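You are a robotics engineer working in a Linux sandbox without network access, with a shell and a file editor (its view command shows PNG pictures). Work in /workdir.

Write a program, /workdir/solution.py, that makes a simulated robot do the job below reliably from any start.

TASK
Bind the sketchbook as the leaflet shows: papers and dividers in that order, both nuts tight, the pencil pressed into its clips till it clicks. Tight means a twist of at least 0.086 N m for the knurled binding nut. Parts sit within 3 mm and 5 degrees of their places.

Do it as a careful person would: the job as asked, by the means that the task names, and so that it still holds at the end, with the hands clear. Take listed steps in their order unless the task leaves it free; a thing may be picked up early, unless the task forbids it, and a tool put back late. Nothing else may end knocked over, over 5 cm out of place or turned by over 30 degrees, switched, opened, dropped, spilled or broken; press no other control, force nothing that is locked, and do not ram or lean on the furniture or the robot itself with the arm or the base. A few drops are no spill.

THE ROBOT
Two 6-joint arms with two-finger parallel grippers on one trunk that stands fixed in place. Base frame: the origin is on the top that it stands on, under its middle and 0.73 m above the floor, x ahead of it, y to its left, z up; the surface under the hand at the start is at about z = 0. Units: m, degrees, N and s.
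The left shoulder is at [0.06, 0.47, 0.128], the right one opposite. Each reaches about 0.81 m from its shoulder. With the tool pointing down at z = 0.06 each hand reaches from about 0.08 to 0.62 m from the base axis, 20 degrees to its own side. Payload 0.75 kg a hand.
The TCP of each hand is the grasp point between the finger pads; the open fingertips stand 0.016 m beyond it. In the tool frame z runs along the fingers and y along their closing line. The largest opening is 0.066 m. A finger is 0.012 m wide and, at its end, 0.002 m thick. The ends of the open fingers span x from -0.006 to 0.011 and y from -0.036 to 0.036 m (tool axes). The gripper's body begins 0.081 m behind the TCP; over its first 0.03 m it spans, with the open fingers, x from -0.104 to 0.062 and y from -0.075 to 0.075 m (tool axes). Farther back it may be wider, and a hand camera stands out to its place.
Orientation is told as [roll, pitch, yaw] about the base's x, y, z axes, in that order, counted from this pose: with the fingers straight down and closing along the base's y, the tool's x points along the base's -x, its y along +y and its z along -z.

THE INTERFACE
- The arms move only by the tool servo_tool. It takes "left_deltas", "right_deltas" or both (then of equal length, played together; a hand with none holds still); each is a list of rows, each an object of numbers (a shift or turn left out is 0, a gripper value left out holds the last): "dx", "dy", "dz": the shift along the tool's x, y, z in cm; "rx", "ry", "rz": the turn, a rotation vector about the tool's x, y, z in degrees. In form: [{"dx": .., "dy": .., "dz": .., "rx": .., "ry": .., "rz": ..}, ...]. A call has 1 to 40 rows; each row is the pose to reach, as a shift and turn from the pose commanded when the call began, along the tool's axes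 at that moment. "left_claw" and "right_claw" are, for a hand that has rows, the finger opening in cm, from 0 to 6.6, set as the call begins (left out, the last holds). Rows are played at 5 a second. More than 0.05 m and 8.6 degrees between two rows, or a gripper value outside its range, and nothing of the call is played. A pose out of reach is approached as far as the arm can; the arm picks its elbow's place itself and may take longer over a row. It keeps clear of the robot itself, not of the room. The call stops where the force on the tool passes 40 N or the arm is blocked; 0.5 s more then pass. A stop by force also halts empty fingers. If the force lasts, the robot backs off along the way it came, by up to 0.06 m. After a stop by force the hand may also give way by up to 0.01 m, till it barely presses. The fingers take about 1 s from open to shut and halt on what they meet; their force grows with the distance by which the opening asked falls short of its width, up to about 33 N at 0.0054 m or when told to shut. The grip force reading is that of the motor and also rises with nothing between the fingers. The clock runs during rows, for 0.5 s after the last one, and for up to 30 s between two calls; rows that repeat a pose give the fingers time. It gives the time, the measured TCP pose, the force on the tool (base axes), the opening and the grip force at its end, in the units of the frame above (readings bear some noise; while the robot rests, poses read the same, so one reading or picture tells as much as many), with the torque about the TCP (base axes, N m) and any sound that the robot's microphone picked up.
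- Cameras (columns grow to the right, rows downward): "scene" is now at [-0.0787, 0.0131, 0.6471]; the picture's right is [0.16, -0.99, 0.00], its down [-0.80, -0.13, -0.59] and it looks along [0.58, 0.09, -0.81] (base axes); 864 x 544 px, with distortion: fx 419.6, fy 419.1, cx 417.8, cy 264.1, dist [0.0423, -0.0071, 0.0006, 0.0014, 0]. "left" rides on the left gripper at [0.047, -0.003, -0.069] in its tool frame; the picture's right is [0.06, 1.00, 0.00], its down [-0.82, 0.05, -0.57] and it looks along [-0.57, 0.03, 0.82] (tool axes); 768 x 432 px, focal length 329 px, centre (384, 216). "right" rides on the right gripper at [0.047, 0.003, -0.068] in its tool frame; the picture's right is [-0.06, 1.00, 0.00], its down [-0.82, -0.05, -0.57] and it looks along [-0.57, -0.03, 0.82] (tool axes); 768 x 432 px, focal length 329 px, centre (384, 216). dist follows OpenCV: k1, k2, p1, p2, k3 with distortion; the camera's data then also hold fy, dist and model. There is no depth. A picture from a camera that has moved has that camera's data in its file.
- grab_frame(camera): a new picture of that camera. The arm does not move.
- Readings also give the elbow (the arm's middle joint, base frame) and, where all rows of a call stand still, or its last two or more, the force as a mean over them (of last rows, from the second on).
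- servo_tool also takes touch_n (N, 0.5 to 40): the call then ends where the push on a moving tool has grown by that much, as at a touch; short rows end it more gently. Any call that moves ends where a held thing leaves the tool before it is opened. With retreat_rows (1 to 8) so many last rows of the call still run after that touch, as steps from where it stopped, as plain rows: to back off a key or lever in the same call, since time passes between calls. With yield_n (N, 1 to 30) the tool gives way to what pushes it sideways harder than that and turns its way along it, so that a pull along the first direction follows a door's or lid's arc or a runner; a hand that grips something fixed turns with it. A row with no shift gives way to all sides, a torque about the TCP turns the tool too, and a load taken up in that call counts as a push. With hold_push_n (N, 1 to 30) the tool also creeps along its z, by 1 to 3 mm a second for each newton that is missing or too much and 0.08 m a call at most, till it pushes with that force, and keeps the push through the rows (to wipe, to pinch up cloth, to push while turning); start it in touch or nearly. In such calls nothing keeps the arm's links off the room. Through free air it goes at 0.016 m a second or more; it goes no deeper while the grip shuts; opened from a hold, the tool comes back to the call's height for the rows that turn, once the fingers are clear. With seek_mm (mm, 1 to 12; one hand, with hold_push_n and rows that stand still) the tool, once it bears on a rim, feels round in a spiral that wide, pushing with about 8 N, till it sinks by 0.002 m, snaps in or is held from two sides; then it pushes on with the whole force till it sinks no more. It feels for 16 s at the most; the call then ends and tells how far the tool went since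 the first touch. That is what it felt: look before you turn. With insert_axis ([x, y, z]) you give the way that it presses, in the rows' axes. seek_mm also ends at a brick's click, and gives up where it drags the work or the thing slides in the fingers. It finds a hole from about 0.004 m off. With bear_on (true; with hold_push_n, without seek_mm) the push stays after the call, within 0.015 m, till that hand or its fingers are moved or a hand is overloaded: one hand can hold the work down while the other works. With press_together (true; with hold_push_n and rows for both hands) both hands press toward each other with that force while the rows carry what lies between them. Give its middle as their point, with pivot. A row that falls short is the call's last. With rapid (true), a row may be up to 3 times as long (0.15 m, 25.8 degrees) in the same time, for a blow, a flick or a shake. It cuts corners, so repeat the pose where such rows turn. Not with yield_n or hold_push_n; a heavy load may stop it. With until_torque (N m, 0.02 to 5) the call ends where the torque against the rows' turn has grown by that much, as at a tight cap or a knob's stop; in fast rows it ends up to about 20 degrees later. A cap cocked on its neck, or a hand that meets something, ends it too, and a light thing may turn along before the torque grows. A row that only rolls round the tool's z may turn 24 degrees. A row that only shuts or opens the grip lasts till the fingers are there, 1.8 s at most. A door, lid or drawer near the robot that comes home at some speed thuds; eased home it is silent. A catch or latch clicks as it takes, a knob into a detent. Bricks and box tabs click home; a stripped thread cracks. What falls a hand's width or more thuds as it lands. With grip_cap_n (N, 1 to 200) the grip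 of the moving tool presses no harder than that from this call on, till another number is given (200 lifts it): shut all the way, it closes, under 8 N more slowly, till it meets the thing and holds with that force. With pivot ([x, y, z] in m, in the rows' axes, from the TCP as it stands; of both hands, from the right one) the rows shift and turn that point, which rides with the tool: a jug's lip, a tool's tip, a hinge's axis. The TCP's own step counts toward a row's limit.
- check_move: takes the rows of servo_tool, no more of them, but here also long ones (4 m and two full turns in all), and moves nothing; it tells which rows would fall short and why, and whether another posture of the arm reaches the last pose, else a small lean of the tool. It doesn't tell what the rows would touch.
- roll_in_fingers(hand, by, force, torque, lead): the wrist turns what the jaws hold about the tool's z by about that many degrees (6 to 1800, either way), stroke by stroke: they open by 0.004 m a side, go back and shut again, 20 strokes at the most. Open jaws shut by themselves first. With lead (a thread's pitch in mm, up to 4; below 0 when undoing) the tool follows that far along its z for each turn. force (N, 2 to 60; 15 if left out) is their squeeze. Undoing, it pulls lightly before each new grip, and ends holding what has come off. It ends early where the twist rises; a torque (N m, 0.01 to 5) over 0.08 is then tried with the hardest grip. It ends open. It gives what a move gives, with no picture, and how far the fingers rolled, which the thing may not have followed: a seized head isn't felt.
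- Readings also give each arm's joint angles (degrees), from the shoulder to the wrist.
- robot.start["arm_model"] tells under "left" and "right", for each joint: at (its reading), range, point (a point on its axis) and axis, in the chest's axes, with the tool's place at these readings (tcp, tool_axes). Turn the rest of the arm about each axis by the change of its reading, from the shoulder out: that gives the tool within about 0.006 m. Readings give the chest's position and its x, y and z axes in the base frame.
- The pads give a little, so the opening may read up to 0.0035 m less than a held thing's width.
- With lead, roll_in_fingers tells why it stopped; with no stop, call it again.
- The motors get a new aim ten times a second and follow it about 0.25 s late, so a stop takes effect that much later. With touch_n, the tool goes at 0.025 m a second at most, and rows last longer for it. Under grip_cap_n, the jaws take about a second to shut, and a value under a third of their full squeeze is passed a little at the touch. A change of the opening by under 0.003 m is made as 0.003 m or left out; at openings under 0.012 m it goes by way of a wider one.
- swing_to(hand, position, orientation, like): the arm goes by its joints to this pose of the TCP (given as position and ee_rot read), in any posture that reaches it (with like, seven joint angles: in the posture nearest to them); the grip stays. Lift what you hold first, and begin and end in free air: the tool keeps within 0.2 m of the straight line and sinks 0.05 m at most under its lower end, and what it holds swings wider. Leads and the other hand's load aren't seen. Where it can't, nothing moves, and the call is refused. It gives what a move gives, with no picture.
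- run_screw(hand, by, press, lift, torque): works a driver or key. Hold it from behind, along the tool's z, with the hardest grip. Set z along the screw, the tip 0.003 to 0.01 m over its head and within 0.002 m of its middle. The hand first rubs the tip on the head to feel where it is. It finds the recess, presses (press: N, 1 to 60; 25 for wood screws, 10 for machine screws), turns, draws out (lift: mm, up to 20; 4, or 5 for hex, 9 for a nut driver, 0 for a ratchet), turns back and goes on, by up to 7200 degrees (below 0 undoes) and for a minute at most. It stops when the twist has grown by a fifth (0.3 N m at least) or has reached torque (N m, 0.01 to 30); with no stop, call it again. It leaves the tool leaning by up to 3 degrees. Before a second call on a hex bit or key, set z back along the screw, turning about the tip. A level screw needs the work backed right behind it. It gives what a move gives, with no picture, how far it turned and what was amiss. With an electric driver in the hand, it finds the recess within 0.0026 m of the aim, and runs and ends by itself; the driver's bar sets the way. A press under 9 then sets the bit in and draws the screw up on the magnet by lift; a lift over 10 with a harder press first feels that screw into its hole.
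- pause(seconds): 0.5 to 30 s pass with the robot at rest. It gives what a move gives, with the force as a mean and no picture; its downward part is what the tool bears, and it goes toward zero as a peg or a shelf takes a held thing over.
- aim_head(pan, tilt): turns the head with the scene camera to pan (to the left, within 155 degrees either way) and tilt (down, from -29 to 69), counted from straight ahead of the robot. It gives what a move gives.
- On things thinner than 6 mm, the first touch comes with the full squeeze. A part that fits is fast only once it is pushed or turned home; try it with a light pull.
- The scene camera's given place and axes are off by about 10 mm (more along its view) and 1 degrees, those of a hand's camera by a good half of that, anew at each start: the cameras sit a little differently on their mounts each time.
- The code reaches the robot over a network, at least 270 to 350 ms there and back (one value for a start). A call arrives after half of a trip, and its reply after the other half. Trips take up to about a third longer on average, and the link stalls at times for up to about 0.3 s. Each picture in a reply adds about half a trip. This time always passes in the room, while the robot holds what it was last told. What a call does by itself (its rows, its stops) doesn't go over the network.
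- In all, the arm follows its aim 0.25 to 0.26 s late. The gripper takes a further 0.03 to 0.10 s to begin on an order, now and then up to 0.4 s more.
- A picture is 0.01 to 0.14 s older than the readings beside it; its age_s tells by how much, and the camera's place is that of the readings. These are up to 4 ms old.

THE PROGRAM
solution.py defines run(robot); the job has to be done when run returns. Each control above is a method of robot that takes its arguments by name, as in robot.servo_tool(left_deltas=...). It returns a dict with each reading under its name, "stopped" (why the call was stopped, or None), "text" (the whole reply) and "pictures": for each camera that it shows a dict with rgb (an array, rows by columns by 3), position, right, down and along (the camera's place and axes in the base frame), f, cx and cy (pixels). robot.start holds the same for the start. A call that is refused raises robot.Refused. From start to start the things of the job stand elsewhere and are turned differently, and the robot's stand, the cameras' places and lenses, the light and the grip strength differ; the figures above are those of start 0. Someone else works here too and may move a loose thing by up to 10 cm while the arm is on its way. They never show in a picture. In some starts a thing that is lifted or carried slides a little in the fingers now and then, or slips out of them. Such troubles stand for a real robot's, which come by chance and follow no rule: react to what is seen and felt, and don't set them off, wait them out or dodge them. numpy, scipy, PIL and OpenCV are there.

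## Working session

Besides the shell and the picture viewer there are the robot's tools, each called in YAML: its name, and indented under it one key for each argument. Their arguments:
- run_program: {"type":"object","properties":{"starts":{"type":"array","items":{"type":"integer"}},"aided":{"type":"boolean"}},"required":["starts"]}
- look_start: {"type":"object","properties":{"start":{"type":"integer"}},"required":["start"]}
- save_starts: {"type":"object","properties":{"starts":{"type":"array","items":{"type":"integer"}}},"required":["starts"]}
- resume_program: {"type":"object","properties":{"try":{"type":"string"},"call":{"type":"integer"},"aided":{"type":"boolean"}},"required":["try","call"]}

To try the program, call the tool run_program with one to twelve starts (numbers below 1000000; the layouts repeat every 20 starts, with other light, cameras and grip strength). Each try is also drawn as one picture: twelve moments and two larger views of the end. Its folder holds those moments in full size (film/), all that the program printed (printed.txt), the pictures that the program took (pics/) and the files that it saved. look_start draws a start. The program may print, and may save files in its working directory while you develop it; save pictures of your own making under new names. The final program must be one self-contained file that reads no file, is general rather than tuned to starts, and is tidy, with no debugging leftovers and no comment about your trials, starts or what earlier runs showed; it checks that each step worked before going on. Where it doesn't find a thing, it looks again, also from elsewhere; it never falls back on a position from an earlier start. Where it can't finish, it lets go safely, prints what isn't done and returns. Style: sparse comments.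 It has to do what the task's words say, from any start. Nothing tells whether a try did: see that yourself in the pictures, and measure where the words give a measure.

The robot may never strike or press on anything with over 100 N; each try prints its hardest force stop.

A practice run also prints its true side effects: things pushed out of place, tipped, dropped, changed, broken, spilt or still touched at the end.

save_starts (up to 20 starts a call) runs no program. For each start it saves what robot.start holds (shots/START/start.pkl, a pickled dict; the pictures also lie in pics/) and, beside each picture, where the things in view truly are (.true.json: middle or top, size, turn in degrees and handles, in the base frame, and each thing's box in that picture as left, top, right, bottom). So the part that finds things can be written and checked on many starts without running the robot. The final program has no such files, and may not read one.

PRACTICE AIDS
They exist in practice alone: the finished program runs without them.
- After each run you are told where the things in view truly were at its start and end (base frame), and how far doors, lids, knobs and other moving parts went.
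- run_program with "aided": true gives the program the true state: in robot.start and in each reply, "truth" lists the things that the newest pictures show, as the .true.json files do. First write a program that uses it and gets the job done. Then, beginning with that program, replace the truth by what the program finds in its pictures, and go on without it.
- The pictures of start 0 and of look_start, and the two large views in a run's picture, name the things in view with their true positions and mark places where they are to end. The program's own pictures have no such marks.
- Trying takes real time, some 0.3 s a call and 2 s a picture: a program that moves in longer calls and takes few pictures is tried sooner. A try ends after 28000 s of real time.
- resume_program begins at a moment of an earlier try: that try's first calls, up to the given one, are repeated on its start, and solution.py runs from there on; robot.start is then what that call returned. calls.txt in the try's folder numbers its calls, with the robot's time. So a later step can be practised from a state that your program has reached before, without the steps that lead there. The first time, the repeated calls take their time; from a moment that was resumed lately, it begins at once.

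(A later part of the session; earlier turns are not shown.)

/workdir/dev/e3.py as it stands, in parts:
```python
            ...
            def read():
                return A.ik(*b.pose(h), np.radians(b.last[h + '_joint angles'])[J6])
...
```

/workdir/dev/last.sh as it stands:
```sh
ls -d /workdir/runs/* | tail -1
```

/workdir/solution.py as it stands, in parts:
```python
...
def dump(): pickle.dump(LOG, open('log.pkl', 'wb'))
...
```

```bash
cd /workdir; head -27 $(sh dev/last.sh)/printed.txt
```

```text
 q [1.79 2.17 1.91 2.02 1.75 1.67] cmd-q [ 0.21 -0.17  0.09 -0.02  0.25  0.33] [ 2.12 -0.2  -1.09]
hold q [1.87 2.16 2.28 2.06 1.71 1.64] cmd-q [ 0.13 -0.16 -0.28 -0.06  0.29  0.36] [ 0.72  0.5  -2.79]
hold q [1.89 2.23 2.2  2.04 1.81 1.65] cmd-q [ 0.11 -0.23 -0.2  -0.04  0.19  0.35] [ 0.62  0.5  -2.99]
hold q [1.9  2.2  2.32 2.04 1.73 1.66] cmd-q [ 0.1  -0.2  -0.32 -0.04  0.27  0.34] [ 0.42  0.6  -3.29]
hold q [1.92 2.24 2.3  2.03 1.81 1.68] cmd-q [ 0.08 -0.24 -0.3  -0.03  0.19  0.32] [ 0.22  0.7  -3.49]
pause q [1.93 2.28 2.34 2.01 1.83 1.69]
pause q [1.93 2.34 2.31 2.09 1.91 1.67]
elb+ q [1.92 2.33 2.36 2.09 1.88 1.67] cmd-q [ 0.08 -0.33 -0.26 -0.09  0.12  0.33] [ 0.02  0.66 -4.01]
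elb+ q [1.95 2.36 2.5  2.06 1.89 1.68] cmd-q [ 0.05 -0.36 -0.3  -0.06  0.11  0.32] [-0.19  0.81 -4.52]
elb+ q [1.95 2.37 2.58 2.06 1.8  1.68] cmd-q [ 0.05 -0.37 -0.28 -0.06  0.2   0.32] [ 0.01  0.47 -4.54]
elb+ q [1.96 2.43 2.73 2.03 1.79 1.69] cmd-q [ 0.04 -0.43 -0.33 -0.03  0.21  0.31] [-0.1   0.63 -5.26]
elb+ q [1.95 2.45 2.71 2.11 1.91 1.66] cmd-q [ 0.05 -0.45 -0.21 -0.11  0.09  0.34] [-0.2   0.49 -4.78]
elb+ q [1.95 2.41 2.86 2.1  1.8  1.66] cmd-q [ 0.05 -0.41 -0.26 -0.1   0.2   0.34] [-0.1   0.34 -4.69]
elb+ q [1.95 2.45 3.   2.07 1.82 1.65] cmd-q [ 0.05 -0.45 -0.3  -0.07  0.18  0.35] [-0.11  0.6  -5.21]
elb+ q [1.97 2.43 3.06 1.88 1.74 1.7 ] cmd-q [ 0.03 -0.43 -0.26  0.12  0.26  0.3 ] [ 0.49  0.45 -4.93]
elb+ q [1.96 2.45 3.05 1.96 1.84 1.67] cmd-q [ 0.04 -0.45 -0.15  0.04  0.16  0.33] [ 0.39  0.31 -4.55]
elb+ q [1.96 2.51 3.08 1.92 1.95 1.67] cmd-q [ 0.04 -0.51 -0.08  0.08  0.05  0.33] [ 0.49  0.46 -4.68]
elb+ q [1.93 2.49 3.17 2.01 1.89 1.63] cmd-q [ 0.07 -0.49 -0.07 -0.01  0.11  0.37] [ 0.49  0.21 -4.5 ]
elb+ q [1.92 2.46 3.27 2.01 1.83 1.61] cmd-q [ 0.08 -0.46 -0.07 -0.01  0.17  0.39] [ 0.69  0.06 -4.22]
elb+ q [1.93 2.56 3.13 2.   1.97 1.63] cmd-q [ 0.07 -0.56  0.17  0.    0.03  0.37] [ 0.89 -0.38 -3.84]
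elb+ q [1.96 2.54 3.38 1.98 1.94 1.75] cmd-q [ 0.04 -0.54  0.02  0.02  0.06  0.25] [ 0.49 -0.03 -4.37]
elb- q [1.93 2.52 3.44 2.07 1.91 1.7 ] cmd-q [ 0.07 -0.52 -0.14 -0.07  0.09  0.3 ] [ 0.19  0.42 -5.04]
elb- q [1.94 2.58 3.36 2.04 2.12 1.71] cmd-q [ 0.06 -0.58 -0.16 -0.04 -0.12  0.29] [-0.21  1.16 -5.52]
elb- q [1.95 2.57 3.37 2.04 2.13 1.72] cmd-q [ 0.05 -0.57 -0.27 -0.04 -0.13  0.28] [-0.51  1.51 -5.9 ]
elb- q [1.94 2.63 3.25 2.04 2.19 1.71] cmd-q [ 0.06 -0.63 -0.25 -0.04 -0.19  0.29] [-0.51  1.66 -6.28]
elb- q [1.94 2.67 3.13 2.04 2.26 1.72] cmd-q [ 0.06 -0.67 -0.23 -0.04 -0.26  0.28] [-0.61  1.81 -6.55]
elb- q [1.95 2.61 3.13 1.98 2.11 1.74] cmd-q [ 0.05 -0.61 -0.33  0.02 -0.11  0.26] [-0.41  1.75 -6.63]
```

```bash
cd /workdir; mkdir -p src; cat > src/a_geom.py <<'EOF'
"""Binds the sketchbook: stacks the leaves on the posts, tightens both nuts, clips the pencil in."""
import cv2
import numpy as np
from scipy.spatial.transform import Rotation

MM = 0.001
DEG = np.pi / 180
EX, EY, EZ = np.eye(3)
DOWN = np.diag([-1.0, 1.0, -1.0])


class Trouble(Exception):
    pass


def rot(vec):
    return cv2.Rodrigues(np.asarray(vec, float).reshape(3, 1))[0]


def rotvec(R):
    return Rotation.from_matrix(R).as_rotvec()


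def frame(p=(0, 0, 0), R=np.eye(3)):
    T = np.eye(4)
    T[:3, :3], T[:3, 3] = R, p
    return T


def flat(p, yaw):
    return frame(p, rot(EZ * yaw))


def inv(T):
    return frame(-T[:3, :3].T @ T[:3, 3], T[:3, :3].T)


def apply(T, pts):
    return np.asarray(pts, float) @ T[:3, :3].T + T[:3, 3]


def shifted(T, d):
    return frame(T[:3, 3] + d, T[:3, :3])


def gap(A, B):
    """Shift and turn, in the parent's axes, that take frame A to frame B."""
    return np.r_[B[:3, 3] - A[:3, 3], rotvec(B[:3, :3] @ A[:3, :3].T)]


def nudged(T, d):
    return frame(T[:3, 3] + d[:3], rot(d[3:]) @ T[:3, :3])


def yaw_of(T):
    return np.arctan2(T[1, 0], T[0, 0])


def tilt_of(T):
    return np.arccos(np.clip(T[2, 2], -1, 1))


def wrap(a):
    return (a + np.pi) % (2 * np.pi) - np.pi


def unit(v):
    return v / np.maximum(np.linalg.norm(v, axis=-1, keepdims=True), 1e-12)


def norm(v):
    return float(np.linalg.norm(v))


def hand_down(p, yaw):
    return frame(p, rot(EZ * yaw) @ DOWN)

EOF
cat > dev/arm1.py <<'EOF'
JOINTS = [0, 1, 3, 4, 5, 6]
LOG = []
class Arm:
    def __init__(self, robot, side):
        self.robot, self.side = robot, side
        model = robot.start['arm_model'][side]
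        chest = np.array(robot.start['chest position'])
        self.q0 = np.radians(model['at'])[JOINTS]
        self.limits = np.radians(model['range'])[JOINTS]
        self.points = np.array(model['point'])[JOINTS] + chest
        self.axes = unit(np.array(model['axis'])[JOINTS])
        self.home = frame(np.array(model['tcp']) + chest, Rotation.from_matrix(np.array(model['tool_axes']).T).as_matrix())
        self.trim = np.zeros((2, 6))
        self.take(robot.start)
        self.aim = None

    def chain(self, q):
        T, axes, points = np.eye(4), [], []
        for axis, point, angle in zip(self.axes, self.points, q - self.q0):
            axes.append(T[:3, :3] @ axis)
            points.append(apply(T, point))
            R = rot(axis * angle)
            T = T @ frame(point - R @ point, R)
        return T @ self.home, np.array(axes), np.array(points)

    def fk(self, q):
        return self.chain(q)[0]

    def ik(self, goal, q):
        for _ in range(40):
            T, axes, points = self.chain(q)
            step = np.linalg.solve(np.vstack([np.cross(axes, T[:3, 3] - points).T, axes.T]), gap(T, goal))
            q = q + step * min(1, 0.4 / max(np.abs(step).max(), 1e-9))
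            if np.abs(step).max() < 1e-6:
                break
        return q

    def take(self, reply):
        s = self.side
        self.reply = reply
        R = Rotation.from_euler('xyz', reply[s + '_ee_rot'], degrees=True).as_matrix() @ DOWN
        self.read = frame(reply[s + '_position'], R)
        self.q = self.ik(self.read, np.radians(reply[s + '_joint angles'])[JOINTS])

    def band(self, q):
        pts = self.chain(q)[2]
        r = norm((pts[4] - pts[0])[:2])
        lo = np.array([-0.2, -0.2 - 4.9 * r, -0.7, -0.2, -0.35, -0.2])
        hi = np.array([0.2, 0.4 - 1.1 * r, 0.0, 0.2, 0.35, 0.2])
        return np.array([lo, hi]) * DEG

    def swing(self, T):
        e = Rotation.from_matrix(T[:3, :3] @ DOWN).as_euler('xyz', degrees=True)
        self.take(self.robot.swing_to(hand=self.side, position=T[:3, 3].tolist(), orientation=e.tolist()))
        self.aim = self.ik(T, self.q)

    def play(self, aims, **k):
        for i in range(0, len(aims), 40):
            base = inv(self.fk(self.aim)); rows = []
            for a in aims[i:i + 40]:
                D = base @ self.fk(a)
                rows.append(dict(zip(('dx', 'dy', 'dz', 'rx', 'ry', 'rz'), np.r_[D[:3, 3] * 100, rotvec(D[:3, :3]) / DEG].tolist())))
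            self.take(self.robot.servo_tool(**{self.side + '_deltas': rows}, **k))
            self.aim = a
            if self.reply['stopped']: print('STOP', self.reply['stopped'])

    def line(self, goal, step=0.02):
        d = gap(self.read, goal); q0 = self.q
        n = int(max(1, np.ceil(norm(d[:3]) / step), np.ceil(norm(d[3:]) / (5 * DEG))))
        q, lead, aims = self.q, self.aim - self.q, []
        for k in range(1, n + 1):
            nxt = self.ik(nudged(self.read, d * k / n), q)
            lo, hi = self.band(nxt)
            dq = nxt - q
            lead = np.clip(lead + 12 * dq, np.minimum(lo, lead), np.maximum(hi, lead)) if n == 1 else np.clip(lead + 12 * dq, lo, hi)
            q = nxt
            aims.append(q + lead)
        self.play(aims)
        LOG.append(dict(side=self.side, q0=q0, q=self.q, aim=self.aim, want=q, last=dq, n=n, err=gap(goal, self.read), F=self.reply[self.side + '_force'], M=self.reply[self.side + '_torque']))

    def grip(self, w, n=5):
        self.play([self.aim] * n, **{self.side + '_claw': w * 100})
EOF
cat > dev/e4.py <<'EOF'
import pickle
def run(robot):
    np.set_printoptions(precision=2, suppress=True, linewidth=200)
    T = {}
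    for t in robot.start['truth']: T.setdefault(t['name'], []).append(t)
    L, R = Arm(robot, 'left'), Arm(robot, 'right')
    D = []
    def pic(a, tag):
        o = robot.grab_frame(camera=a.side if a else 'scene')
        D.append(dict(tag=tag, side=a.side if a else 'scene', pic=list(o['pictures'].values())[0], q=a.q if a else None, aim=a.aim if a else None, truth=o['truth'], opening=a.reply[a.side + '_opening'] if a else None))
        return o
    def go(a, p, yaw, it=2):
        for i in range(it): a.line(hand_down(p, yaw * DEG))
    try:
        L.swing(hand_down([0.33, 0.50, 0.22], 0)); R.swing(hand_down([0.33, -0.50, 0.22], 0))
        robot.aim_head(pan=0, tilt=55)
        T = {}
        for t in pic(None, 'scene')['truth']: T.setdefault(t['name'], []).append(t)
        for a, names, yaw0 in [(L, ['white paper block', 'brown paper block', 'black paper block'], -90), (R, ['red divider card', 'yellow divider card', 'front cover', 'walnut spine strip'], 90)]:
            sg = 1 if a is L else -1
            go(a, [0.25, 0.2 * sg, 0.2], 0, 1)
            pic(a, 'open66')
            for w in (0.045, 0.025, 0.012):
                a.grip(w); pic(a, 'open%d' % (w * 1000))
            a.grip(0.066)
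            for nm in names:
                t = T[nm][0]; y = t['yaw'] if 'strip' in nm else yaw0 + (t['yaw'] - yaw0 + 90) % 180 - 90
                u = np.array([np.cos(y * DEG), np.sin(y * DEG), 0]); c = np.array(t['centre']) * [1, 1, 0]
                go(a, c - u * 0.04 + EZ * 0.14, y, 1); pic(a, nm)
                go(a, c - u * 0.02 + EZ * 0.085, y); pic(a, nm)
                go(a, c - u * 0.02 + EZ * 0.12, y, 1)
            t = T['back cover'][0]; c = np.array(t['centre']) * [1, 1, 0]
            y0 = -30 * sg + (t['yaw'] + 30 * sg + 90) % 180 - 90
            go(a, c + EZ * 0.16, y0, 1)
            for y in (y0, y0 - 60 * sg, y0, y0 + 60 * sg):
                u = np.array([np.cos(y * DEG), np.sin(y * DEG), 0])
                go(a, c - u * 0.035 + EZ * 0.11, y); pic(a, 'back cover')
            y = y0; u = np.array([np.cos(y * DEG), np.sin(y * DEG), 0]); c = c - u * 0.035 + EZ * 0.11
            go(a, c, y)
            for d in ([0.015, 0, 0], [0, 0, 0], [-0.015, 0, 0], [0, 0, 0], [0, 0.015, 0], [0, 0, 0], [0, -0.015, 0], [0, 0, 0], [0, 0, 0.015], [0, 0, 0], [0, 0, -0.015], [0, 0, 0]):
                go(a, c + d, y, 3); pic(a, 'back cover')
            go(a, c + EZ * 0.08, y, 1)
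            go(a, [0.33, 0.5 * sg, 0.22], 0, 1)
    finally:
        pickle.dump(dict(D=D, LOG=LOG, start={k: v for k, v in robot.start.items()}), open('data.pkl', 'wb'))
EOF
cat src/a_geom.py dev/arm1.py dev/e4.py > solution.py
```

```text
(no output)
```

run_program:
  starts: [1,2,4,9]
  aided: true

```text
start 1: the program crashed; ended at 205 s after 147 calls; force stops 0; side effects: none; picture: runs/005_start1/film.png
truly, at the start (base frame, m): back cover middle [0.324, 0.071, 0.025], turned -86.0 degrees; white paper block middle [0.342, 0.359, 0.03], turned -92.0 degrees; red divider card middle [0.361, -0.192, 0.027], turned -87.0 degrees; brown paper block middle [0.429, 0.355, 0.03], turned -92.0 degrees; yellow divider card middle [0.274, -0.196, 0.027], turned -87.0 degrees; black paper block middle [0.255, 0.362, 0.03], turned -92.0 degrees; front cover middle [0.448, -0.189, 0.033], turned -87.0 degrees; walnut spine strip middle [0.356, -0.068, 0.028], turned 3.0 degrees; knurled binding nut middle [0.238, 0.238, 0.025], turned -92.0 degrees; knurled binding nut middle [0.426, 0.196, 0.009], turned 52.0 degrees; orange pocket pencil middle [0.398, 0.232, 0.029], turned -2.0 degrees; cover parts board middle [0.366, -0.163, 0.016], turned -87.0 degrees; paper parts board middle [0.347, 0.329, 0.016], turned -92.0 degrees; leaflet middle [0.619, 0.09, 0.133], turned -90.0 degrees
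truly, at the end (base frame, m): back cover middle [0.324, 0.071, 0.025], turned -86.0 degrees; white paper block middle [0.342, 0.359, 0.03], turned -92.0 degrees; red divider card middle [0.361, -0.192, 0.027], turned -87.0 degrees; brown paper block middle [0.429, 0.355, 0.03], turned -92.0 degrees; yellow divider card middle [0.274, -0.196, 0.027], turned -87.0 degrees; black paper block middle [0.255, 0.362, 0.03], turned -92.0 degrees; front cover middle [0.448, -0.189, 0.033], turned -87.0 degrees; walnut spine strip middle [0.356, -0.068, 0.028], turned 3.0 degrees; knurled binding nut middle [0.238, 0.238, 0.025], turned -92.0 degrees; knurled binding nut middle [0.426, 0.196, 0.009], turned 52.0 degrees; orange pocket pencil middle [0.398, 0.232, 0.029], turned -2.0 degrees; cover parts board middle [0.366, -0.163, 0.016], turned -87.0 degrees; paper parts board middle [0.347, 0.329, 0.016], turned -92.0 degrees; leaflet middle [0.619, 0.09, 0.133], turned -90.0 degrees
Traceback (most recent call last):
  File "solution.py", line 200, in run
    go(a, c + d, y, 3); pic(a, 'back cover')
    ~~^^^^^^^^^^^^^^^^
  File "solution.py", line 172, in go
    for i in range(it): a.line(hand_down(p, yaw * DEG))
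                        ~~~~~~^^^^^^^^^^^^^^^^^^^^^^^^^
  File "solution.py", line 155, in line
    self.play(aims)
    ~~~~~~~~~^^^^^^
  File "solution.py", line 140, in play
    self.take(self.robot.servo_tool(**{self.side + '_deltas': rows}, **k))
              ~~~~~~~~~~~~~~~~~~~~~^^^^^^^^^^^^^^^^^^^^^^^^^^^^^^^^^^^^^^
Refused: row 1 steps farther than a row can; nothing moved

start 2: the program ran to its end; ended at 240 s after 194 calls; force stops 0; side effects: none; picture: runs/005_start2/film.png
truly, at the start (base frame, m): back cover middle [0.319, -0.018, 0.025], turned -166.0 degrees; white paper block middle [0.344, 0.305, 0.03], turned -90.0 degrees; red divider card middle [0.32, -0.248, 0.027], turned -95.0 degrees; brown paper block middle [0.431, 0.305, 0.03], turned -90.0 degrees; yellow divider card middle [0.233, -0.24, 0.027], turned -95.0 degrees; black paper block middle [0.257, 0.305, 0.03], turned -90.0 degrees; front cover middle [0.407, -0.256, 0.033], turned -95.0 degrees; walnut spine strip middle [0.332, -0.124, 0.028], turned -5.0 degrees; knurled binding nut middle [0.245, 0.18, 0.025], turned -90.0 degrees; knurled binding nut middle [0.3, 0.18, 0.025], turned -90.0 degrees; orange pocket pencil middle [0.405, 0.18, 0.029], turned 0.0 degrees; cover parts board middle [0.328, -0.22, 0.016], turned -95.0 degrees; paper parts board middle [0.35, 0.275, 0.016], turned -90.0 degrees; leaflet middle [0.618, -0.011, 0.133], turned -90.0 degrees
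truly, at the end (base frame, m): back cover middle [0.319, -0.018, 0.025], turned -166.0 degrees; white paper block middle [0.344, 0.305, 0.03], turned -90.0 degrees; red divider card middle [0.32, -0.248, 0.027], turned -95.0 degrees; brown paper block middle [0.431, 0.305, 0.03], turned -90.0 degrees; yellow divider card middle [0.233, -0.24, 0.027], turned -95.0 degrees; black paper block middle [0.257, 0.305, 0.03], turned -90.0 degrees; front cover middle [0.407, -0.256, 0.033], turned -95.0 degrees; walnut spine strip middle [0.332, -0.124, 0.028], turned -5.0 degrees; knurled binding nut middle [0.245, 0.18, 0.025], turned -90.0 degrees; knurled binding nut middle [0.3, 0.18, 0.025], turned -90.0 degrees; orange pocket pencil middle [0.405, 0.18, 0.029], turned 0.0 degrees; paper parts board middle [0.35, 0.275, 0.016], turned -90.0 degrees; cover parts board middle [0.328, -0.22, 0.016], turned -95.0 degrees

start 4: the program ran to its end; ended at 252 s after 194 calls; force stops 0; side effects: none; picture: runs/005_start4/film.png
truly, at the start (base frame, m): back cover middle [0.271, 0.051, 0.025], turned -113.0 degrees; white paper block middle [0.303, 0.309, 0.03], turned -92.0 degrees; red divider card middle [0.286, -0.238, 0.027], turned -77.0 degrees; brown paper block middle [0.39, 0.306, 0.03], turned -92.0 degrees; yellow divider card middle [0.201, -0.257, 0.027], turned -77.0 degrees; black paper block middle [0.216, 0.312, 0.03], turned -92.0 degrees; front cover middle [0.371, -0.221, 0.033], turned -77.0 degrees; walnut spine strip middle [0.26, -0.117, 0.028], turned 13.0 degrees; knurled binding nut middle [0.2, 0.188, 0.025], turned -92.0 degrees; knurled binding nut middle [0.255, 0.186, 0.025], turned -92.0 degrees; orange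 pocket pencil middle [0.36, 0.182, 0.029], turned -2.0 degrees; cover parts board middle [0.285, -0.209, 0.016], turned -77.0 degrees; leaflet middle [0.567, 0.05, 0.133], turned -91.0 degrees; paper parts board middle [0.308, 0.279, 0.016], turned -92.0 degrees
truly, at the end (base frame, m): back cover middle [0.271, 0.051, 0.025], turned -113.0 degrees; white paper block middle [0.303, 0.309, 0.03], turned -92.0 degrees; red divider card middle [0.286, -0.238, 0.027], turned -77.0 degrees; brown paper block middle [0.39, 0.306, 0.03], turned -92.0 degrees; yellow divider card middle [0.201, -0.257, 0.027], turned -77.0 degrees; black paper block middle [0.216, 0.312, 0.03], turned -92.0 degrees; front cover middle [0.371, -0.221, 0.033], turned -77.0 degrees; walnut spine strip middle [0.26, -0.117, 0.028], turned 13.0 degrees; knurled binding nut middle [0.2, 0.188, 0.025], turned -92.0 degrees; knurled binding nut middle [0.255, 0.186, 0.025], turned -92.0 degrees; orange pocket pencil middle [0.36, 0.182, 0.029], turned -2.0 degrees; paper parts board middle [0.308, 0.279, 0.016], turned -92.0 degrees; cover parts board middle [0.285, -0.209, 0.016], turned -77.0 degrees

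start 9: the program ran to its end; ended at 255 s after 194 calls; force stops 0; side effects: none; picture: runs/005_start9/film.png
truly, at the start (base frame, m): back cover middle [0.282, 0.041, 0.025], turned -79.0 degrees; white paper block middle [0.312, 0.334, 0.03], turned -89.0 degrees; red divider card middle [0.272, -0.239, 0.027], turned -84.0 degrees; brown paper block middle [0.399, 0.336, 0.03], turned -89.0 degrees; yellow divider card middle [0.185, -0.248, 0.027], turned -84.0 degrees; black paper block middle [0.225, 0.332, 0.03], turned -89.0 degrees; front cover middle [0.359, -0.231, 0.033], turned -84.0 degrees; walnut spine strip middle [0.261, -0.116, 0.028], turned 6.0 degrees; knurled binding nut middle [0.134, 0.185, 0.007], turned -110.0 degrees; knurled binding nut middle [0.257, 0.185, 0.025], turned -158.0 degrees; orange pocket pencil middle [0.376, 0.21, 0.029], turned 1.0 degrees; cover parts board middle [0.275, -0.21, 0.016], turned -84.0 degrees; leaflet middle [0.569, 0.04, 0.133], turned -90.0 degrees; paper parts board middle [0.319, 0.304, 0.016], turned -89.0 degrees
truly, at the end (base frame, m): back cover middle [0.282, 0.041, 0.025], turned -79.0 degrees; white paper block middle [0.312, 0.334, 0.03], turned -89.0 degrees; red divider card middle [0.272, -0.239, 0.027], turned -84.0 degrees; brown paper block middle [0.399, 0.336, 0.03], turned -89.0 degrees; yellow divider card middle [0.185, -0.248, 0.027], turned -84.0 degrees; black paper block middle [0.225, 0.332, 0.03], turned -89.0 degrees; front cover middle [0.359, -0.231, 0.033], turned -84.0 degrees; walnut spine strip middle [0.261, -0.116, 0.028], turned 6.0 degrees; knurled binding nut middle [0.134, 0.185, 0.007], turned -110.0 degrees; knurled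 binding nut middle [0.257, 0.185, 0.025], turned -158.0 degrees; orange pocket pencil middle [0.376, 0.21, 0.029], turned 1.0 degrees; paper parts board middle [0.319, 0.304, 0.016], turned -89.0 degrees; cover parts board middle [0.275, -0.21, 0.016], turned -84.0 degrees
```

```bash
cd /workdir; cat > dev/a2.py <<'EOF'
import sys,pickle,glob
exec(open('/workdir/src/a_geom.py').read()); exec(open('/workdir/dev/arm1.py').read())
np.set_printoptions(precision=2,suppress=True,linewidth=200)
class R_: pass
rows={(j,s):[] for j in range(6) for s in (0,1)}
errs=[]
for fi,f in enumerate(sorted(glob.glob('/workdir/runs/005_*/data.pkl'))):
    d=pickle.load(open(f,'rb')); r=R_(); r.start=d['start']; A={s:Arm(r,s) for s in ('left','right')}
    for l in d['LOG']:
        a=A[l['side']]; pts=a.chain(l['q'])[2]; rr=norm((pts[4]-pts[0])[:2]); re=norm((pts[2]-pts[0])[:2])*np.sign((pts[2]-pts[0])[:2]@(pts[4]-pts[0])[:2])
        e=(l['aim']-l['q'])/DEG; mv=(l['q']-l['q0'])/DEG; last=l['last']/DEG
        for j in range(6):
            if abs(mv[j])>0.8 and last[j]*mv[j]>0 and abs(last[j])>0.25: rows[j,int(mv[j]>0)].append([rr,re,e[j],fi*2+(l['side']=='left'),abs(last[j])])
        errs.append([norm(l['want']-l['q0'])/DEG,norm(l['err'][:3])*1000,norm(l['err'][3:])/DEG])
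for k,v in rows.items():
    v=np.array(v)
    if len(v)<4: print(k,len(v),v[:,2] if len(v) else ''); continue
    X=np.c_[np.ones(len(v)),v[:,0]]; c=np.linalg.lstsq(X,v[:,2],rcond=None)[0]; res=v[:,2]-X@c
    print(k,len(v),'mean',v[:,2].mean().round(2),'sd',v[:,2].std().round(2),'fit',c,'res',res.std().round(2),'per arm',np.array([res[v[:,3]==i].mean() if (v[:,3]==i).any() else np.nan for i in range(8)]), 'vs speed',np.corrcoef(v[:,4],res)[0,1].round(2))
errs=np.array(errs)
for lo,hi in [(0,0.3),(0.3,0.7),(0.7,1.5),(1.5,5),(5,500)]:
    m=(errs[:,0]>=lo)&(errs[:,0]<hi); print(lo,hi,m.sum(),np.percentile(errs[m,1],[50,90,100]),np.percentile(errs[m,2],[50,90,100]))
EOF
python3 dev/a2.py 2>&1 | grep -v Warn; python3 - <<'EOF'
import pickle,cv2,numpy as np
d=pickle.load(open('/workdir/runs/005_start4/data.pkl','rb'))
ims=[(np.clip(x['pic']['rgb'][:,:,::-1]/255.,0,1)**0.6*255).astype(np.uint8) for x in d['D'] if x['tag'].startswith('open')][:4]
cv2.imwrite('/workdir/v/a.png',np.vstack([np.hstack(ims[:2]),np.hstack(ims[2:])]))
print([x['opening'] for x in d['D'] if x['tag'].startswith('open')])
EOF
```

```text
(0, 0) 63 mean -0.17 sd 0.16 fit [-0.37  0.46] res 0.15 per arm [-0.02 -0.05  0.01 -0.01  0.14 -0.06 -0.03  0.01] vs speed -0.3
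(0, 1) 81 mean 0.19 sd 0.17 fit [ 0.26 -0.16] res 0.17 per arm [-0.01  0.05 -0.05  0.05 -0.02 -0.01 -0.02  0.  ] vs speed 0.15
(1, 0) 90 mean -2.36 sd 0.61 fit [-0.2 -5.1] res 0.23 per arm [ 0.1  -0.08  0.13  0.05 -0.02 -0.05  0.04 -0.14] vs speed -0.19
(1, 1) 106 mean 0.27 sd 1.57 fit [-0.96  2.86] res 1.55 per arm [ 0.78 -0.1  -0.29  0.39  0.15 -0.15 -0.38 -0.14] vs speed 0.69
(2, 0) 138 mean -1.42 sd 2.69 fit [ 1.28 -6.01] res 2.64 per arm [-0.15  0.17  0.38 -0.83 -0.41  0.17  0.49  0.17] vs speed -0.75
(2, 1) 122 mean 0.16 sd 0.36 fit [ 0.19 -0.07] res 0.36 per arm [-0.35  0.07  0.02  0.02 -0.02 -0.05  0.07  0.1 ] vs speed 0.39
(3, 0) 0 
(3, 1) 0 
(4, 0) 101 mean -0.31 sd 0.27 fit [-0.35  0.1 ] res 0.27 per arm [ 0.08 -0.11  0.02  0.06  0.09  0.04 -0.12 -0.05] vs speed -0.36
(4, 1) 119 mean 0.57 sd 1.51 fit [-0.65  2.78] res 1.48 per arm [ 0.1  -0.13 -0.17  0.52  0.18 -0.22 -0.26 -0.04] vs speed 0.75
(5, 0) 77 mean -0.22 sd 0.21 fit [-0.23  0.02] res 0.21 per arm [ 0.04 -0.06 -0.02  0.    0.13 -0.13 -0.04  0.06] vs speed -0.39
(5, 1) 90 mean 0.22 sd 0.2 fit [0.09 0.32] res 0.2 per arm [-0.01  0.12 -0.06 -0.01 -0.05  0.05 -0.03 -0.03] vs speed 0.21
0 0.3 26 [1.87 2.76 5.21] [0.27 0.61 0.73]
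0.3 0.7 152 [1.5  3.09 7.11] [0.29 0.55 1.01]
0.7 1.5 54 [1.52 2.81 8.33] [0.35 0.56 0.83]
1.5 5 63 [ 1.73  3.11 24.57] [0.32 0.47 0.71]
5 500 181 [ 2.07  3.55 41.14] [0.36 0.59 2.08]
[0.066, 0.0451, 0.025, 0.0121, 0.066, 0.0451, 0.025, 0.0121]
```

View /workdir/v/a.png

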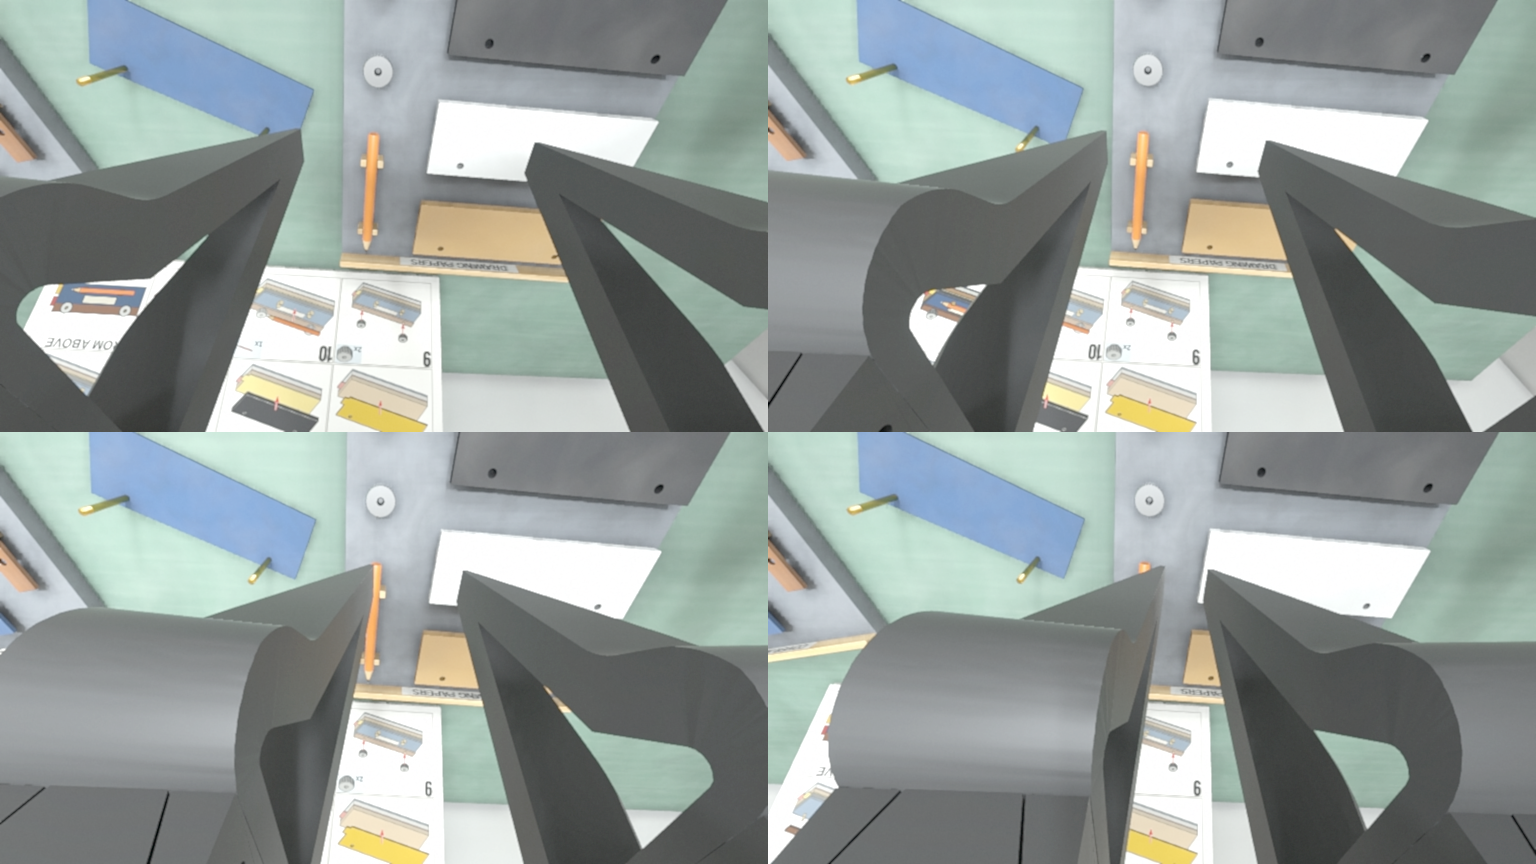

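```bash
cd /workdir; cat > dev/a3.py <<'EOF'
import sys,pickle,glob
exec(open('/workdir/src/a_geom.py').read()); exec(open('/workdir/dev/arm1.py').read())
np.set_printoptions(precision=2,suppress=True,linewidth=200)
class R_: pass
for fi,f in enumerate(sorted(glob.glob('/workdir/runs/005_*/data.pkl'))):
    d=pickle.load(open(f,'rb')); r=R_(); r.start=d['start']; A={s:Arm(r,s) for s in ('left','right')}
    for i,l in enumerate(d['LOG']):
        a=A[l['side']]
        if norm(l['err'][:3])>0.005 or (fi==1 and 28<=i<46):
            print(fi,i,l['side'][0],'n',l['n'],'q',(l['q']/DEG).round(0),'want',(l['want']-l['q0'])/DEG,'got',(l['q']-l['q0'])/DEG,'e',(l['aim']-l['q'])/DEG,'err',(l['err'][:3]*1000).round(1))
EOF
python3 dev/a3.py 2>&1 | cut -c1-260
```

```text
0 79 r n 19 q [ 64.  56.  16.  -0. 108. -30.] want [  8.51  28.91 -57.56  -0.14  28.61 -82.38] got [  8.68  28.82 -55.86  -0.48  27.16 -82.21] e [ 0.03 -0.13 -2.4   0.14  1.1  -0.37] err [-15.8 -31.1 -21.8]
0 82 r n 13 q [ 61.  61.  18.   0. 103. -93.] want [ -1.46   8.59 -15.88  -0.1    6.62 -61.58] got [ -1.56   7.79 -10.09   0.21   3.25 -61.53] e [-0.09  0.56 -5.79 -0.11  3.02 -0.25] err [-11.7 -20.8 -28.2]
0 83 r n 2 q [ 61.  59.  17.  -0. 104. -93.] want [ 0.11 -2.07  0.   -0.31  0.45 -0.05] got [ 0.21 -1.81 -1.53 -0.4   1.52 -0.17] e [ 0.09 -3.3   0.83 -0.11 -0.72 -0.08] err [-12.7 -21.   -2.1]
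0 86 r n 12 q [66. 54. 28. -0. 99. 32.] want [ 3.5   0.06  0.2  -0.01 -0.17 63.4 ] got [ 3.69  0.29  1.36 -0.12 -0.79 63.46] e [ 0.01 -0.46 -1.86  0.03  0.97  0.13] err [-1.8 -0.3 -8.3]
0 87 r n 1 q [ 66.  53.  26.   0. 100.  32.] want [-0.19 -0.23 -1.16  0.11  0.62 -0.07] got [-0.18 -0.47 -2.31  0.13  1.29  0.14] e [-0.21 -2.77 -0.71  0.18  0.3  -0.41] err [0.1 0.7 8.3]
0 88 r n 13 q [ 62.  54.  28.  -0.  99. -32.] want [ -3.51   0.26   1.1   -0.07  -0.64 -63.72] got [ -3.5    0.42   1.89  -0.39  -1.09 -63.56] e [-0.21 -0.39 -0.79  0.12  0.09 -0.36] err [ 0.6 -1.  -5.7]
0 91 r n 1 q [ 61.  60.  18.  -0. 104. -33.] want [ 0.06  2.03 -3.99  0.15  2.29 -0.01] got [ 0.17  1.19  1.44 -0.01 -0.25 -0.22] e [  0.09   5.55 -16.02   0.36   8.16  -0.  ] err [ -2.3  -3.  -19.3]
1 20 l n 12 q [ 64.  55.  25.  -0. 101. 138.] want [ -1.19  24.88 -48.47  -0.05  23.75  58.62] got [ -1.19  12.95 -23.81  -0.32  11.31  58.66] e [ -0.2   11.69 -25.36   0.14  12.79   0.16] err [-1.1  4.3 -4.2]
1 21 l n 1 q [ 64.  50.  38.   0.  94. 138.] want [  0.     7.84 -16.42   0.27   8.28  -0.05] got [-0.07 -5.05 13.63  0.52 -6.91 -0.4 ] e [ -0.13  24.58 -55.42  -0.05  27.98   0.15] err [ -7.7  15.6 -24.6]
1 28 l n 1 q [66. 42. 49.  0. 89. 80.] want [-0.03  0.56 -0.85  0.03  0.7   0.07] got [0.06 0.2  0.01 0.22 0.24 0.36] e [-0.28  0.17 -1.71  0.03  0.8  -0.02] err [-1.9  0.6 -1. ]
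1 29 l n 1 q [66. 42. 48.  0. 90. 80.] want [-0.09  0.37 -0.86 -0.2   0.45 -0.29] got [-0.17  0.73 -1.4  -0.09  1.17 -0.16] e [-0.2  -0.2  -1.16 -0.31  0.09 -0.32] err [ 0.1  0.8 -0.6]
1 30 l n 1 q [67. 41. 51. -0. 88. 81.] want [ 1.53 -2.18  3.82 -0.11 -2.17  1.33] got [ 1.46 -1.93  3.43 -0.27 -2.26  1.27] e [ 0.27 -3.09  0.39 -0.14 -0.26  0.26] err [ 1.8 -1.  -0.3]
1 31 l n 1 q [67. 40. 51.  0. 89. 81.] want [ 0.07 -0.25  0.39  0.17  0.09  0.06] got [ 0.24 -0.32  0.42  0.14  0.32  0.24] e [ 0.1  -3.02  0.35  0.23  0.11  0.09] err [-1.7  0.3  0.5]
1 32 l n 1 q [67. 40. 52.  0. 89. 81.] want [-0.17  0.07 -0.03  0.03 -0.24 -0.17] got [-0.15 -0.05  0.06 -0.   -0.   -0.25] e [-0.22 -2.03 -0.15  0.26 -0.58 -0.13] err [-0.5  1.   0.7]
1 33 l n 1 q [65. 42. 49.  0. 89. 79.] want [-1.48  1.93 -3.36  0.03  1.23 -1.38] got [-1.65  1.51 -2.34  0.31  0.79 -1.66] e [-0.05  0.23 -1.73 -0.01  0.79  0.08] err [-0.1  2.1 -1.3]
1 34 l n 1 q [66. 43. 48. -0. 90. 79.] want [ 0.18  0.43 -1.03 -0.28  0.44  0.28] got [ 0.17  0.88 -1.63 -0.45  0.98  0.18] e [ 0.21 -0.22 -1.12 -0.03  0.26  0.31] err [ 0.7  0.2 -1.1]
1 35 l n 1 q [66. 42. 48.  0. 90. 79.] want [ 0.01 -0.45  0.61  0.17 -0.53  0.11] got [ 0.03 -0.41  0.5   0.4  -0.62  0.03] e [ 0.19 -2.91  0.1  -0.03 -0.26  0.39] err [-0.6 -1.   0.2]
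1 36 l n 1 q [65. 38. 55.  0. 87. 79.] want [-0.69 -3.97  7.16 -0.23 -3.04 -0.59] got [-0.82 -4.12  7.2  -0.08 -3.19 -0.83] e [-0.07 -2.75  0.07 -0.36 -0.2   0.04] err [ 0.8 -0.1  1.3]
1 37 l n 1 q [65. 38. 56. -0. 87. 79.] want [ 0.13  0.16 -0.03 -0.16  0.15  0.24] got [ 0.1  -0.07  0.35 -0.37  0.05  0.12] e [ 0.23 -0.62 -0.71 -0.14  0.45  0.31] err [0.5 1.4 0.1]
1 38 l n 1 q [65. 38. 55.  0. 87. 79.] want [ 0.03  0.23 -0.38  0.22  0.1   0.11] got [ 0.09  0.52 -0.37  0.2   0.4   0.07] e [ 0.17 -0.48 -0.72  0.22  0.14  0.35] err [-0.9  0.9 -2.8]
1 39 l n 1 q [66. 42. 48.  0. 90. 80.] want [ 0.61  3.63 -7.07  0.02  2.83  0.71] got [ 0.73  4.01 -7.24  0.01  3.23  0.74] e [ 0.07 -0.58 -0.55  0.23 -0.05  0.33] err [-1.4  0.4 -2.7]
1 40 l n 1 q [66. 42. 48.  0. 89. 80.] want [-0.13 -0.38  0.17  0.01 -0.4  -0.03] got [-0.09 -0.46  0.44  0.24 -0.75  0.11] e [-0.24 -2.79 -0.27 -0.01 -0.   -0.11] err [-0.9 -0.7 -0.6]
1 41 l n 1 q [65. 42. 48.  0. 90. 80.] want [-0.04  0.09 -0.27 -0.23  0.35 -0.13] got [-0.18 -0.06 -0.25 -0.15  0.59 -0.08] e [-0.09 -1.6  -0.72 -0.28  0.11 -0.25] err [0.7 1.3 1.3]
1 42 l n 1 q [66. 47. 41. -0. 93. 80.] want [ 0.78  4.91 -8.8  -0.08  3.77  0.59] got [ 0.75  4.62 -7.61 -0.25  3.25  0.75] e [ 0.23  0.08 -1.92 -0.11  0.88  0.04] err [ 0.1  2.1 -3.4]
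1 43 l n 1 q [66. 47. 40. -0. 94. 80.] want [ 0.03  0.29 -1.19  0.17  0.53 -0.16] got [ 0.15  0.4  -0.93  0.12  0.45 -0.04] e [ 0.11 -0.03 -2.18  0.25  0.95 -0.31] err [-1.1  0.2 -2.4]
1 44 l n 1 q [66. 47. 38.  0. 95. 80.] want [-0.12 -0.11 -0.26  0.05  0.07 -0.11] got [-0.27 -0.01 -1.77  0.35  0.92 -0.34] e [-0.05 -1.4  -0.67 -0.05  0.1  -0.09] err [ 1.1 -1.3  6.9]
1 45 l n 1 q [65. 42. 48. -0. 90. 79.] want [-0.48 -4.87 10.29 -0.3  -4.86 -0.41] got [-0.62 -4.73  9.98 -0.38 -4.81 -0.75] e [-0.07 -3.01  0.31 -0.12 -0.4   0.13] err [ 1.8 -0.1  0.3]
1 58 l n 1 q [66. 42. 48. -0. 90. 80.] want [-0.01  0.14 -0.12 -0.04  0.18 -0.01] got [ 0.   -0.16 -0.56 -0.18  0.59  0.  ] e [-0.   -0.94 -0.54 -0.06  0.21  0.04] err [ 0.4 -0.   5.2]
1 60 l n 5 q [ 66.  48.  22.   0. 110.  80.] want [ -0.06   7.29 -29.82   0.07  22.75  -0.04] got [ -0.05   5.97 -26.21   0.09  20.86  -0.02] e [-0.21  1.11 -4.32  0.17  2.25 -0.22] err [-0.4  0.5 -5.2]
2 112 r n 1 q [68. 37. 57. -0. 86.  2.] want [ 0.29 -0.2  -0.03 -0.1  -0.17  0.5 ] got [ 0.59 -0.35 -0.47 -0.33 -0.47  1.21] e [ 0.23 -2.64 -0.36 -0.08 -0.05 -0.01] err [-0.7  3.3  3.7]
```

```bash
cd /workdir; cat > dev/fing.py <<'EOF'
import pickle,glob
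from scipy.optimize import least_squares
from scipy.ndimage import gaussian_filter1d
exec(open('/workdir/src/a_geom.py').read())
np.set_printoptions(precision=4,suppress=True,linewidth=200)
def campose(p): return frame(p['position'],Rotation.from_matrix(np.c_[p['right'],p['down'],p['along']]).as_matrix())
def mount(st,s):
    m=st['arm_model'][s]; T=frame(np.array(m['tcp'])+st['chest position'],Rotation.from_matrix(np.array(m['tool_axes']).T).as_matrix())
    return inv(T)@campose(st['pictures'][s])
items=[]
for i in range(20):
    st=pickle.load(open(f'/workdir/shots/{i}/start.pkl','rb'))
    for s in ('left','right'): items.append(dict(key=(i,s),M=mount(st,s),rgb=st['pictures'][s]['rgb'],w=0.066))
for it in items[:8]: print(it['key'],it['M'][:3,3],it['M'][:3,2],it['M'][:3,0])
for i in (1,2,4,9):
    d=pickle.load(open(f'/workdir/runs/005_start{i}/data.pkl','rb'))
    for x in d['D']:
        if x['tag'].startswith('open'): items.append(dict(key=(i,x['side']),M=mount(d['start'],x['side']),rgb=x['pic']['rgb'],w=x['opening']))
# geometry: near tip corner A, far tip corner B, point on outer edge C, point on far edge D  (x, y beyond w/2, z)
G0=np.array([[0.0065,0.001,0.016],[-0.006,0.0,0.016],[0.012,0.012,-0.02],[-0.018,0.0,-0.03]])
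def segs(G,w):
    out=[]
    for sg in (1,-1):
        P=G+[0,w/2,0]; P=P*[1,sg,1]
        out+=[(P[0],P[1],sg),(P[2],P[0],sg),(P[1],P[3],sg)]
    return out
def proj(M,P):
    c=apply(inv(M),P); return c[...,:2]/c[...,2:]*329.1+[383.5,215.5]
def pts(G,w,M):
    U=[];N=[];I=[]
    for k,(a,b,sg) in enumerate(segs(G,w)):
        t=np.linspace(0.2,0.8,5) if k%3==0 else np.linspace(0.06,0.94,24)
        u=proj(M,a+t[:,None]*(b-a)); d=unit(u[-1]-u[0]); n=np.array([-d[1],d[0]])*sg
        U.append(u);N.append(np.tile(n,(len(u),1)));I+= [k]*len(u)
    return np.vstack(U),np.vstack(N),np.array(I)
def samp(im,uv): return cv2.remap(im,uv[...,0].astype('f4'),uv[...,1].astype('f4'),cv2.INTER_LINEAR,borderMode=cv2.BORDER_REPLICATE)
def search(im,U,N,r):
    s=np.arange(-r-2,r+2.01,0.5); T=N[:,::-1]*[1,-1]
    p=sum(samp(im,U[:,None]+s[None,:,None]*N[:,None]+t*T[:,None]) for t in(-1.5,0,1.5))/3
    g=gaussian_filter1d(p,1.6,axis=1,order=1)
    k=np.argmax(g[:,3:-3],1)+3; i=np.arange(len(U)); a,b,c=g[i,k-1],g[i,k],g[i,k+1]
    off=s[k]+0.5*np.clip(0.5*(a-c)/np.minimum(a-2*b+c,-1e-6),-1,1)
    return U+off[:,None]*N,b
G=G0.copy(); X={}
for it in items:
    it['g']=it['rgb'].astype('f4').mean(2); it['l']=cv2.GaussianBlur(np.log(it['g']+10),(0,0),2)
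    if it['key'] in X: continue
    best=(-1e9,)
    for dz in np.arange(-0.012,0.0121,0.004):
        M=it['M']@frame([0,0,dz]); U,N,I=pts(G,it['w'],M)
        sh=np.array([(a,b) for a in np.arange(-0.016,0.0161,0.001) for b in np.arange(-0.016,0.0161,0.001)])
        Ux=(pts(G,it['w'],M@frame([0.001,0,0]))[0]-U)/0.001; Uy=(pts(G,it['w'],M@frame([0,0.001,0]))[0]-U)/0.001
        UU=U+sh[:,None,:1]*Ux+sh[:,None,1:]*Uy
        sc=(np.clip(samp(it['l'],UU+4*N)-samp(it['l'],UU-4*N),-.5,.5)*np.where(I%3==0,3,1)).mean(1); k=sc.argmax()
        if sc[k]>best[0]: best=(sc[k],np.r_[sh[k],dz,0,0,0])
    X[it['key']]=best[1]
keys=list(X)
def Mof(it,x): return it['M']@frame(x[:3],rot(x[3:]))
for r in (14,8,4,3):
    for it in items:
        U,N,I=pts(G,it['w'],Mof(it,X[it['key']])); E,b=search(it['g'],U,N,r); ok=(b>1.5)&(U[:,0]>5)&(U[:,0]<763)&(U[:,1]<427)
        it['E'],it['I']=E[ok],I[ok]
    def res1(it,G,x):
        S=segs(G,it['w']); M=Mof(it,x); A=proj(M,np.array([s[0] for s in S]));B=proj(M,np.array([s[1] for s in S])); d=unit(B-A); I=it['I']
        e=it['E']-A[I]; return e[:,0]*d[I,1]-e[:,1]*d[I,0]
    def unpack(v):
        Gn=G0+v[:12].reshape(4,3); return Gn,{k:v[12+6*j:18+6*j] for j,k in enumerate(keys)}
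    def res(v):
        Gn,Xn=unpack(v)
        return np.concatenate([res1(it,Gn,Xn[it['key']]) for it in items]+[(Xn[k]/[.004,.004,.004,.006,.006,.006]) for k in keys]+[v[:12]/np.array([.01,.01,.002]*2+[.02,.02,.0001]*2)])
    import scipy.sparse as sp
    v=np.r_[(G-G0).ravel(),np.concatenate([X[k] for k in keys])]
    S=sp.lil_matrix((len(res(v)),len(v)),dtype=int); o=0
    for it in items:
        n=len(it['E']); j=keys.index(it['key']); S[o:o+n,:12]=1; S[o:o+n,12+6*j:18+6*j]=1; o+=n
    for j in range(len(keys)*6): S[o+j,12+j]=1
    for j in range(12): S[o+len(keys)*6+j,j]=1
    sol=least_squares(res,v,jac_sparsity=S,loss='soft_l1',f_scale=1.0,x_scale=0.001,max_nfev=30)
    G,X=unpack(sol.x); rr=np.concatenate([res1(it,G,X[it['key']]) for it in items]); print(r,np.percentile(np.abs(rr),[50,90]),G.ravel())
XX=np.array([X[k] for k in keys]); print(XX.mean(0),XX.std(0),np.abs(XX).max(0))
ims=[]
for it in [items[0],items[9],items[57],items[58]]:
    im=(np.clip(it['rgb'][:,:,::-1]/255.,0,1)**0.6*255).astype(np.uint8).copy(); U,N,I=pts(G,it['w'],Mof(it,X[it['key']]))
    for u in U: cv2.circle(im,tuple(np.round(u).astype(int)),1,(0,0,255),-1)
    ims.append(im[60:])
cv2.imwrite('/workdir/v/a.png',np.vstack([np.hstack(ims[:2]),np.hstack(ims[2:])]))
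pickle.dump(X,open('/workdir/dev/mounts.pkl','wb'))
EOF
time python3 dev/fing.py
```

```text
(0, 'left') [ 0.0459 -0.0027 -0.0686] [-0.5738  0.0343  0.8183] [ 0.0596  0.9982 -0.    ]
(0, 'right') [ 0.0467  0.003  -0.069 ] [-0.5737 -0.0341  0.8184] [-0.0599  0.9982 -0.0004]
(1, 'left') [ 0.0465 -0.0028 -0.0686] [-0.5738  0.0359  0.8182] [ 0.0607  0.9982 -0.0013]
(1, 'right') [ 0.0468  0.0032 -0.0692] [-0.5739 -0.0326  0.8183] [-0.0586  0.9983 -0.0013]
(2, 'left') [ 0.046  -0.0031 -0.0685] [-0.5743  0.0357  0.8179] [ 0.0617  0.9981 -0.0002]
(2, 'right') [ 0.0466  0.003  -0.0691] [-0.5742 -0.0332  0.818 ] [-0.0577  0.9983  0.    ]
(3, 'left') [ 0.0491 -0.0021 -0.0674] [-0.575   0.0323  0.8175] [0.0592 0.9982 0.0022]
(3, 'right') [ 0.0471  0.0031 -0.0691] [-0.5748 -0.0367  0.8175] [-0.0603  0.9982  0.0024]
14 [0.1642 0.8581] [ 0.0069  0.0003  0.0177 -0.0031 -0.0001  0.0167  0.0138  0.0187 -0.02   -0.0201  0.0046 -0.03  ]
8 [0.1264 0.5073] [ 0.0083  0.0004  0.0175 -0.0015 -0.0002  0.016   0.0154  0.0182 -0.02   -0.0187  0.0047 -0.03  ]
4 [0.1158 0.417 ] [ 0.0085  0.0004  0.0174 -0.0013 -0.0001  0.016   0.0155  0.0181 -0.02   -0.0184  0.0047 -0.03  ]
3 [0.1127 0.3947] [ 0.0086  0.0004  0.0174 -0.0012 -0.0001  0.016   0.0156  0.0181 -0.02   -0.0183  0.0047 -0.03  ]
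[-0.0002  0.0001 -0.0007  0.0002 -0.001   0.0004] [0.0044 0.0038 0.0064 0.0049 0.007  0.0062] [0.0109 0.011  0.0172 0.0122 0.0166 0.0213]
real	0m14.997s
user	0m14.621s
sys	0m0.664s
```

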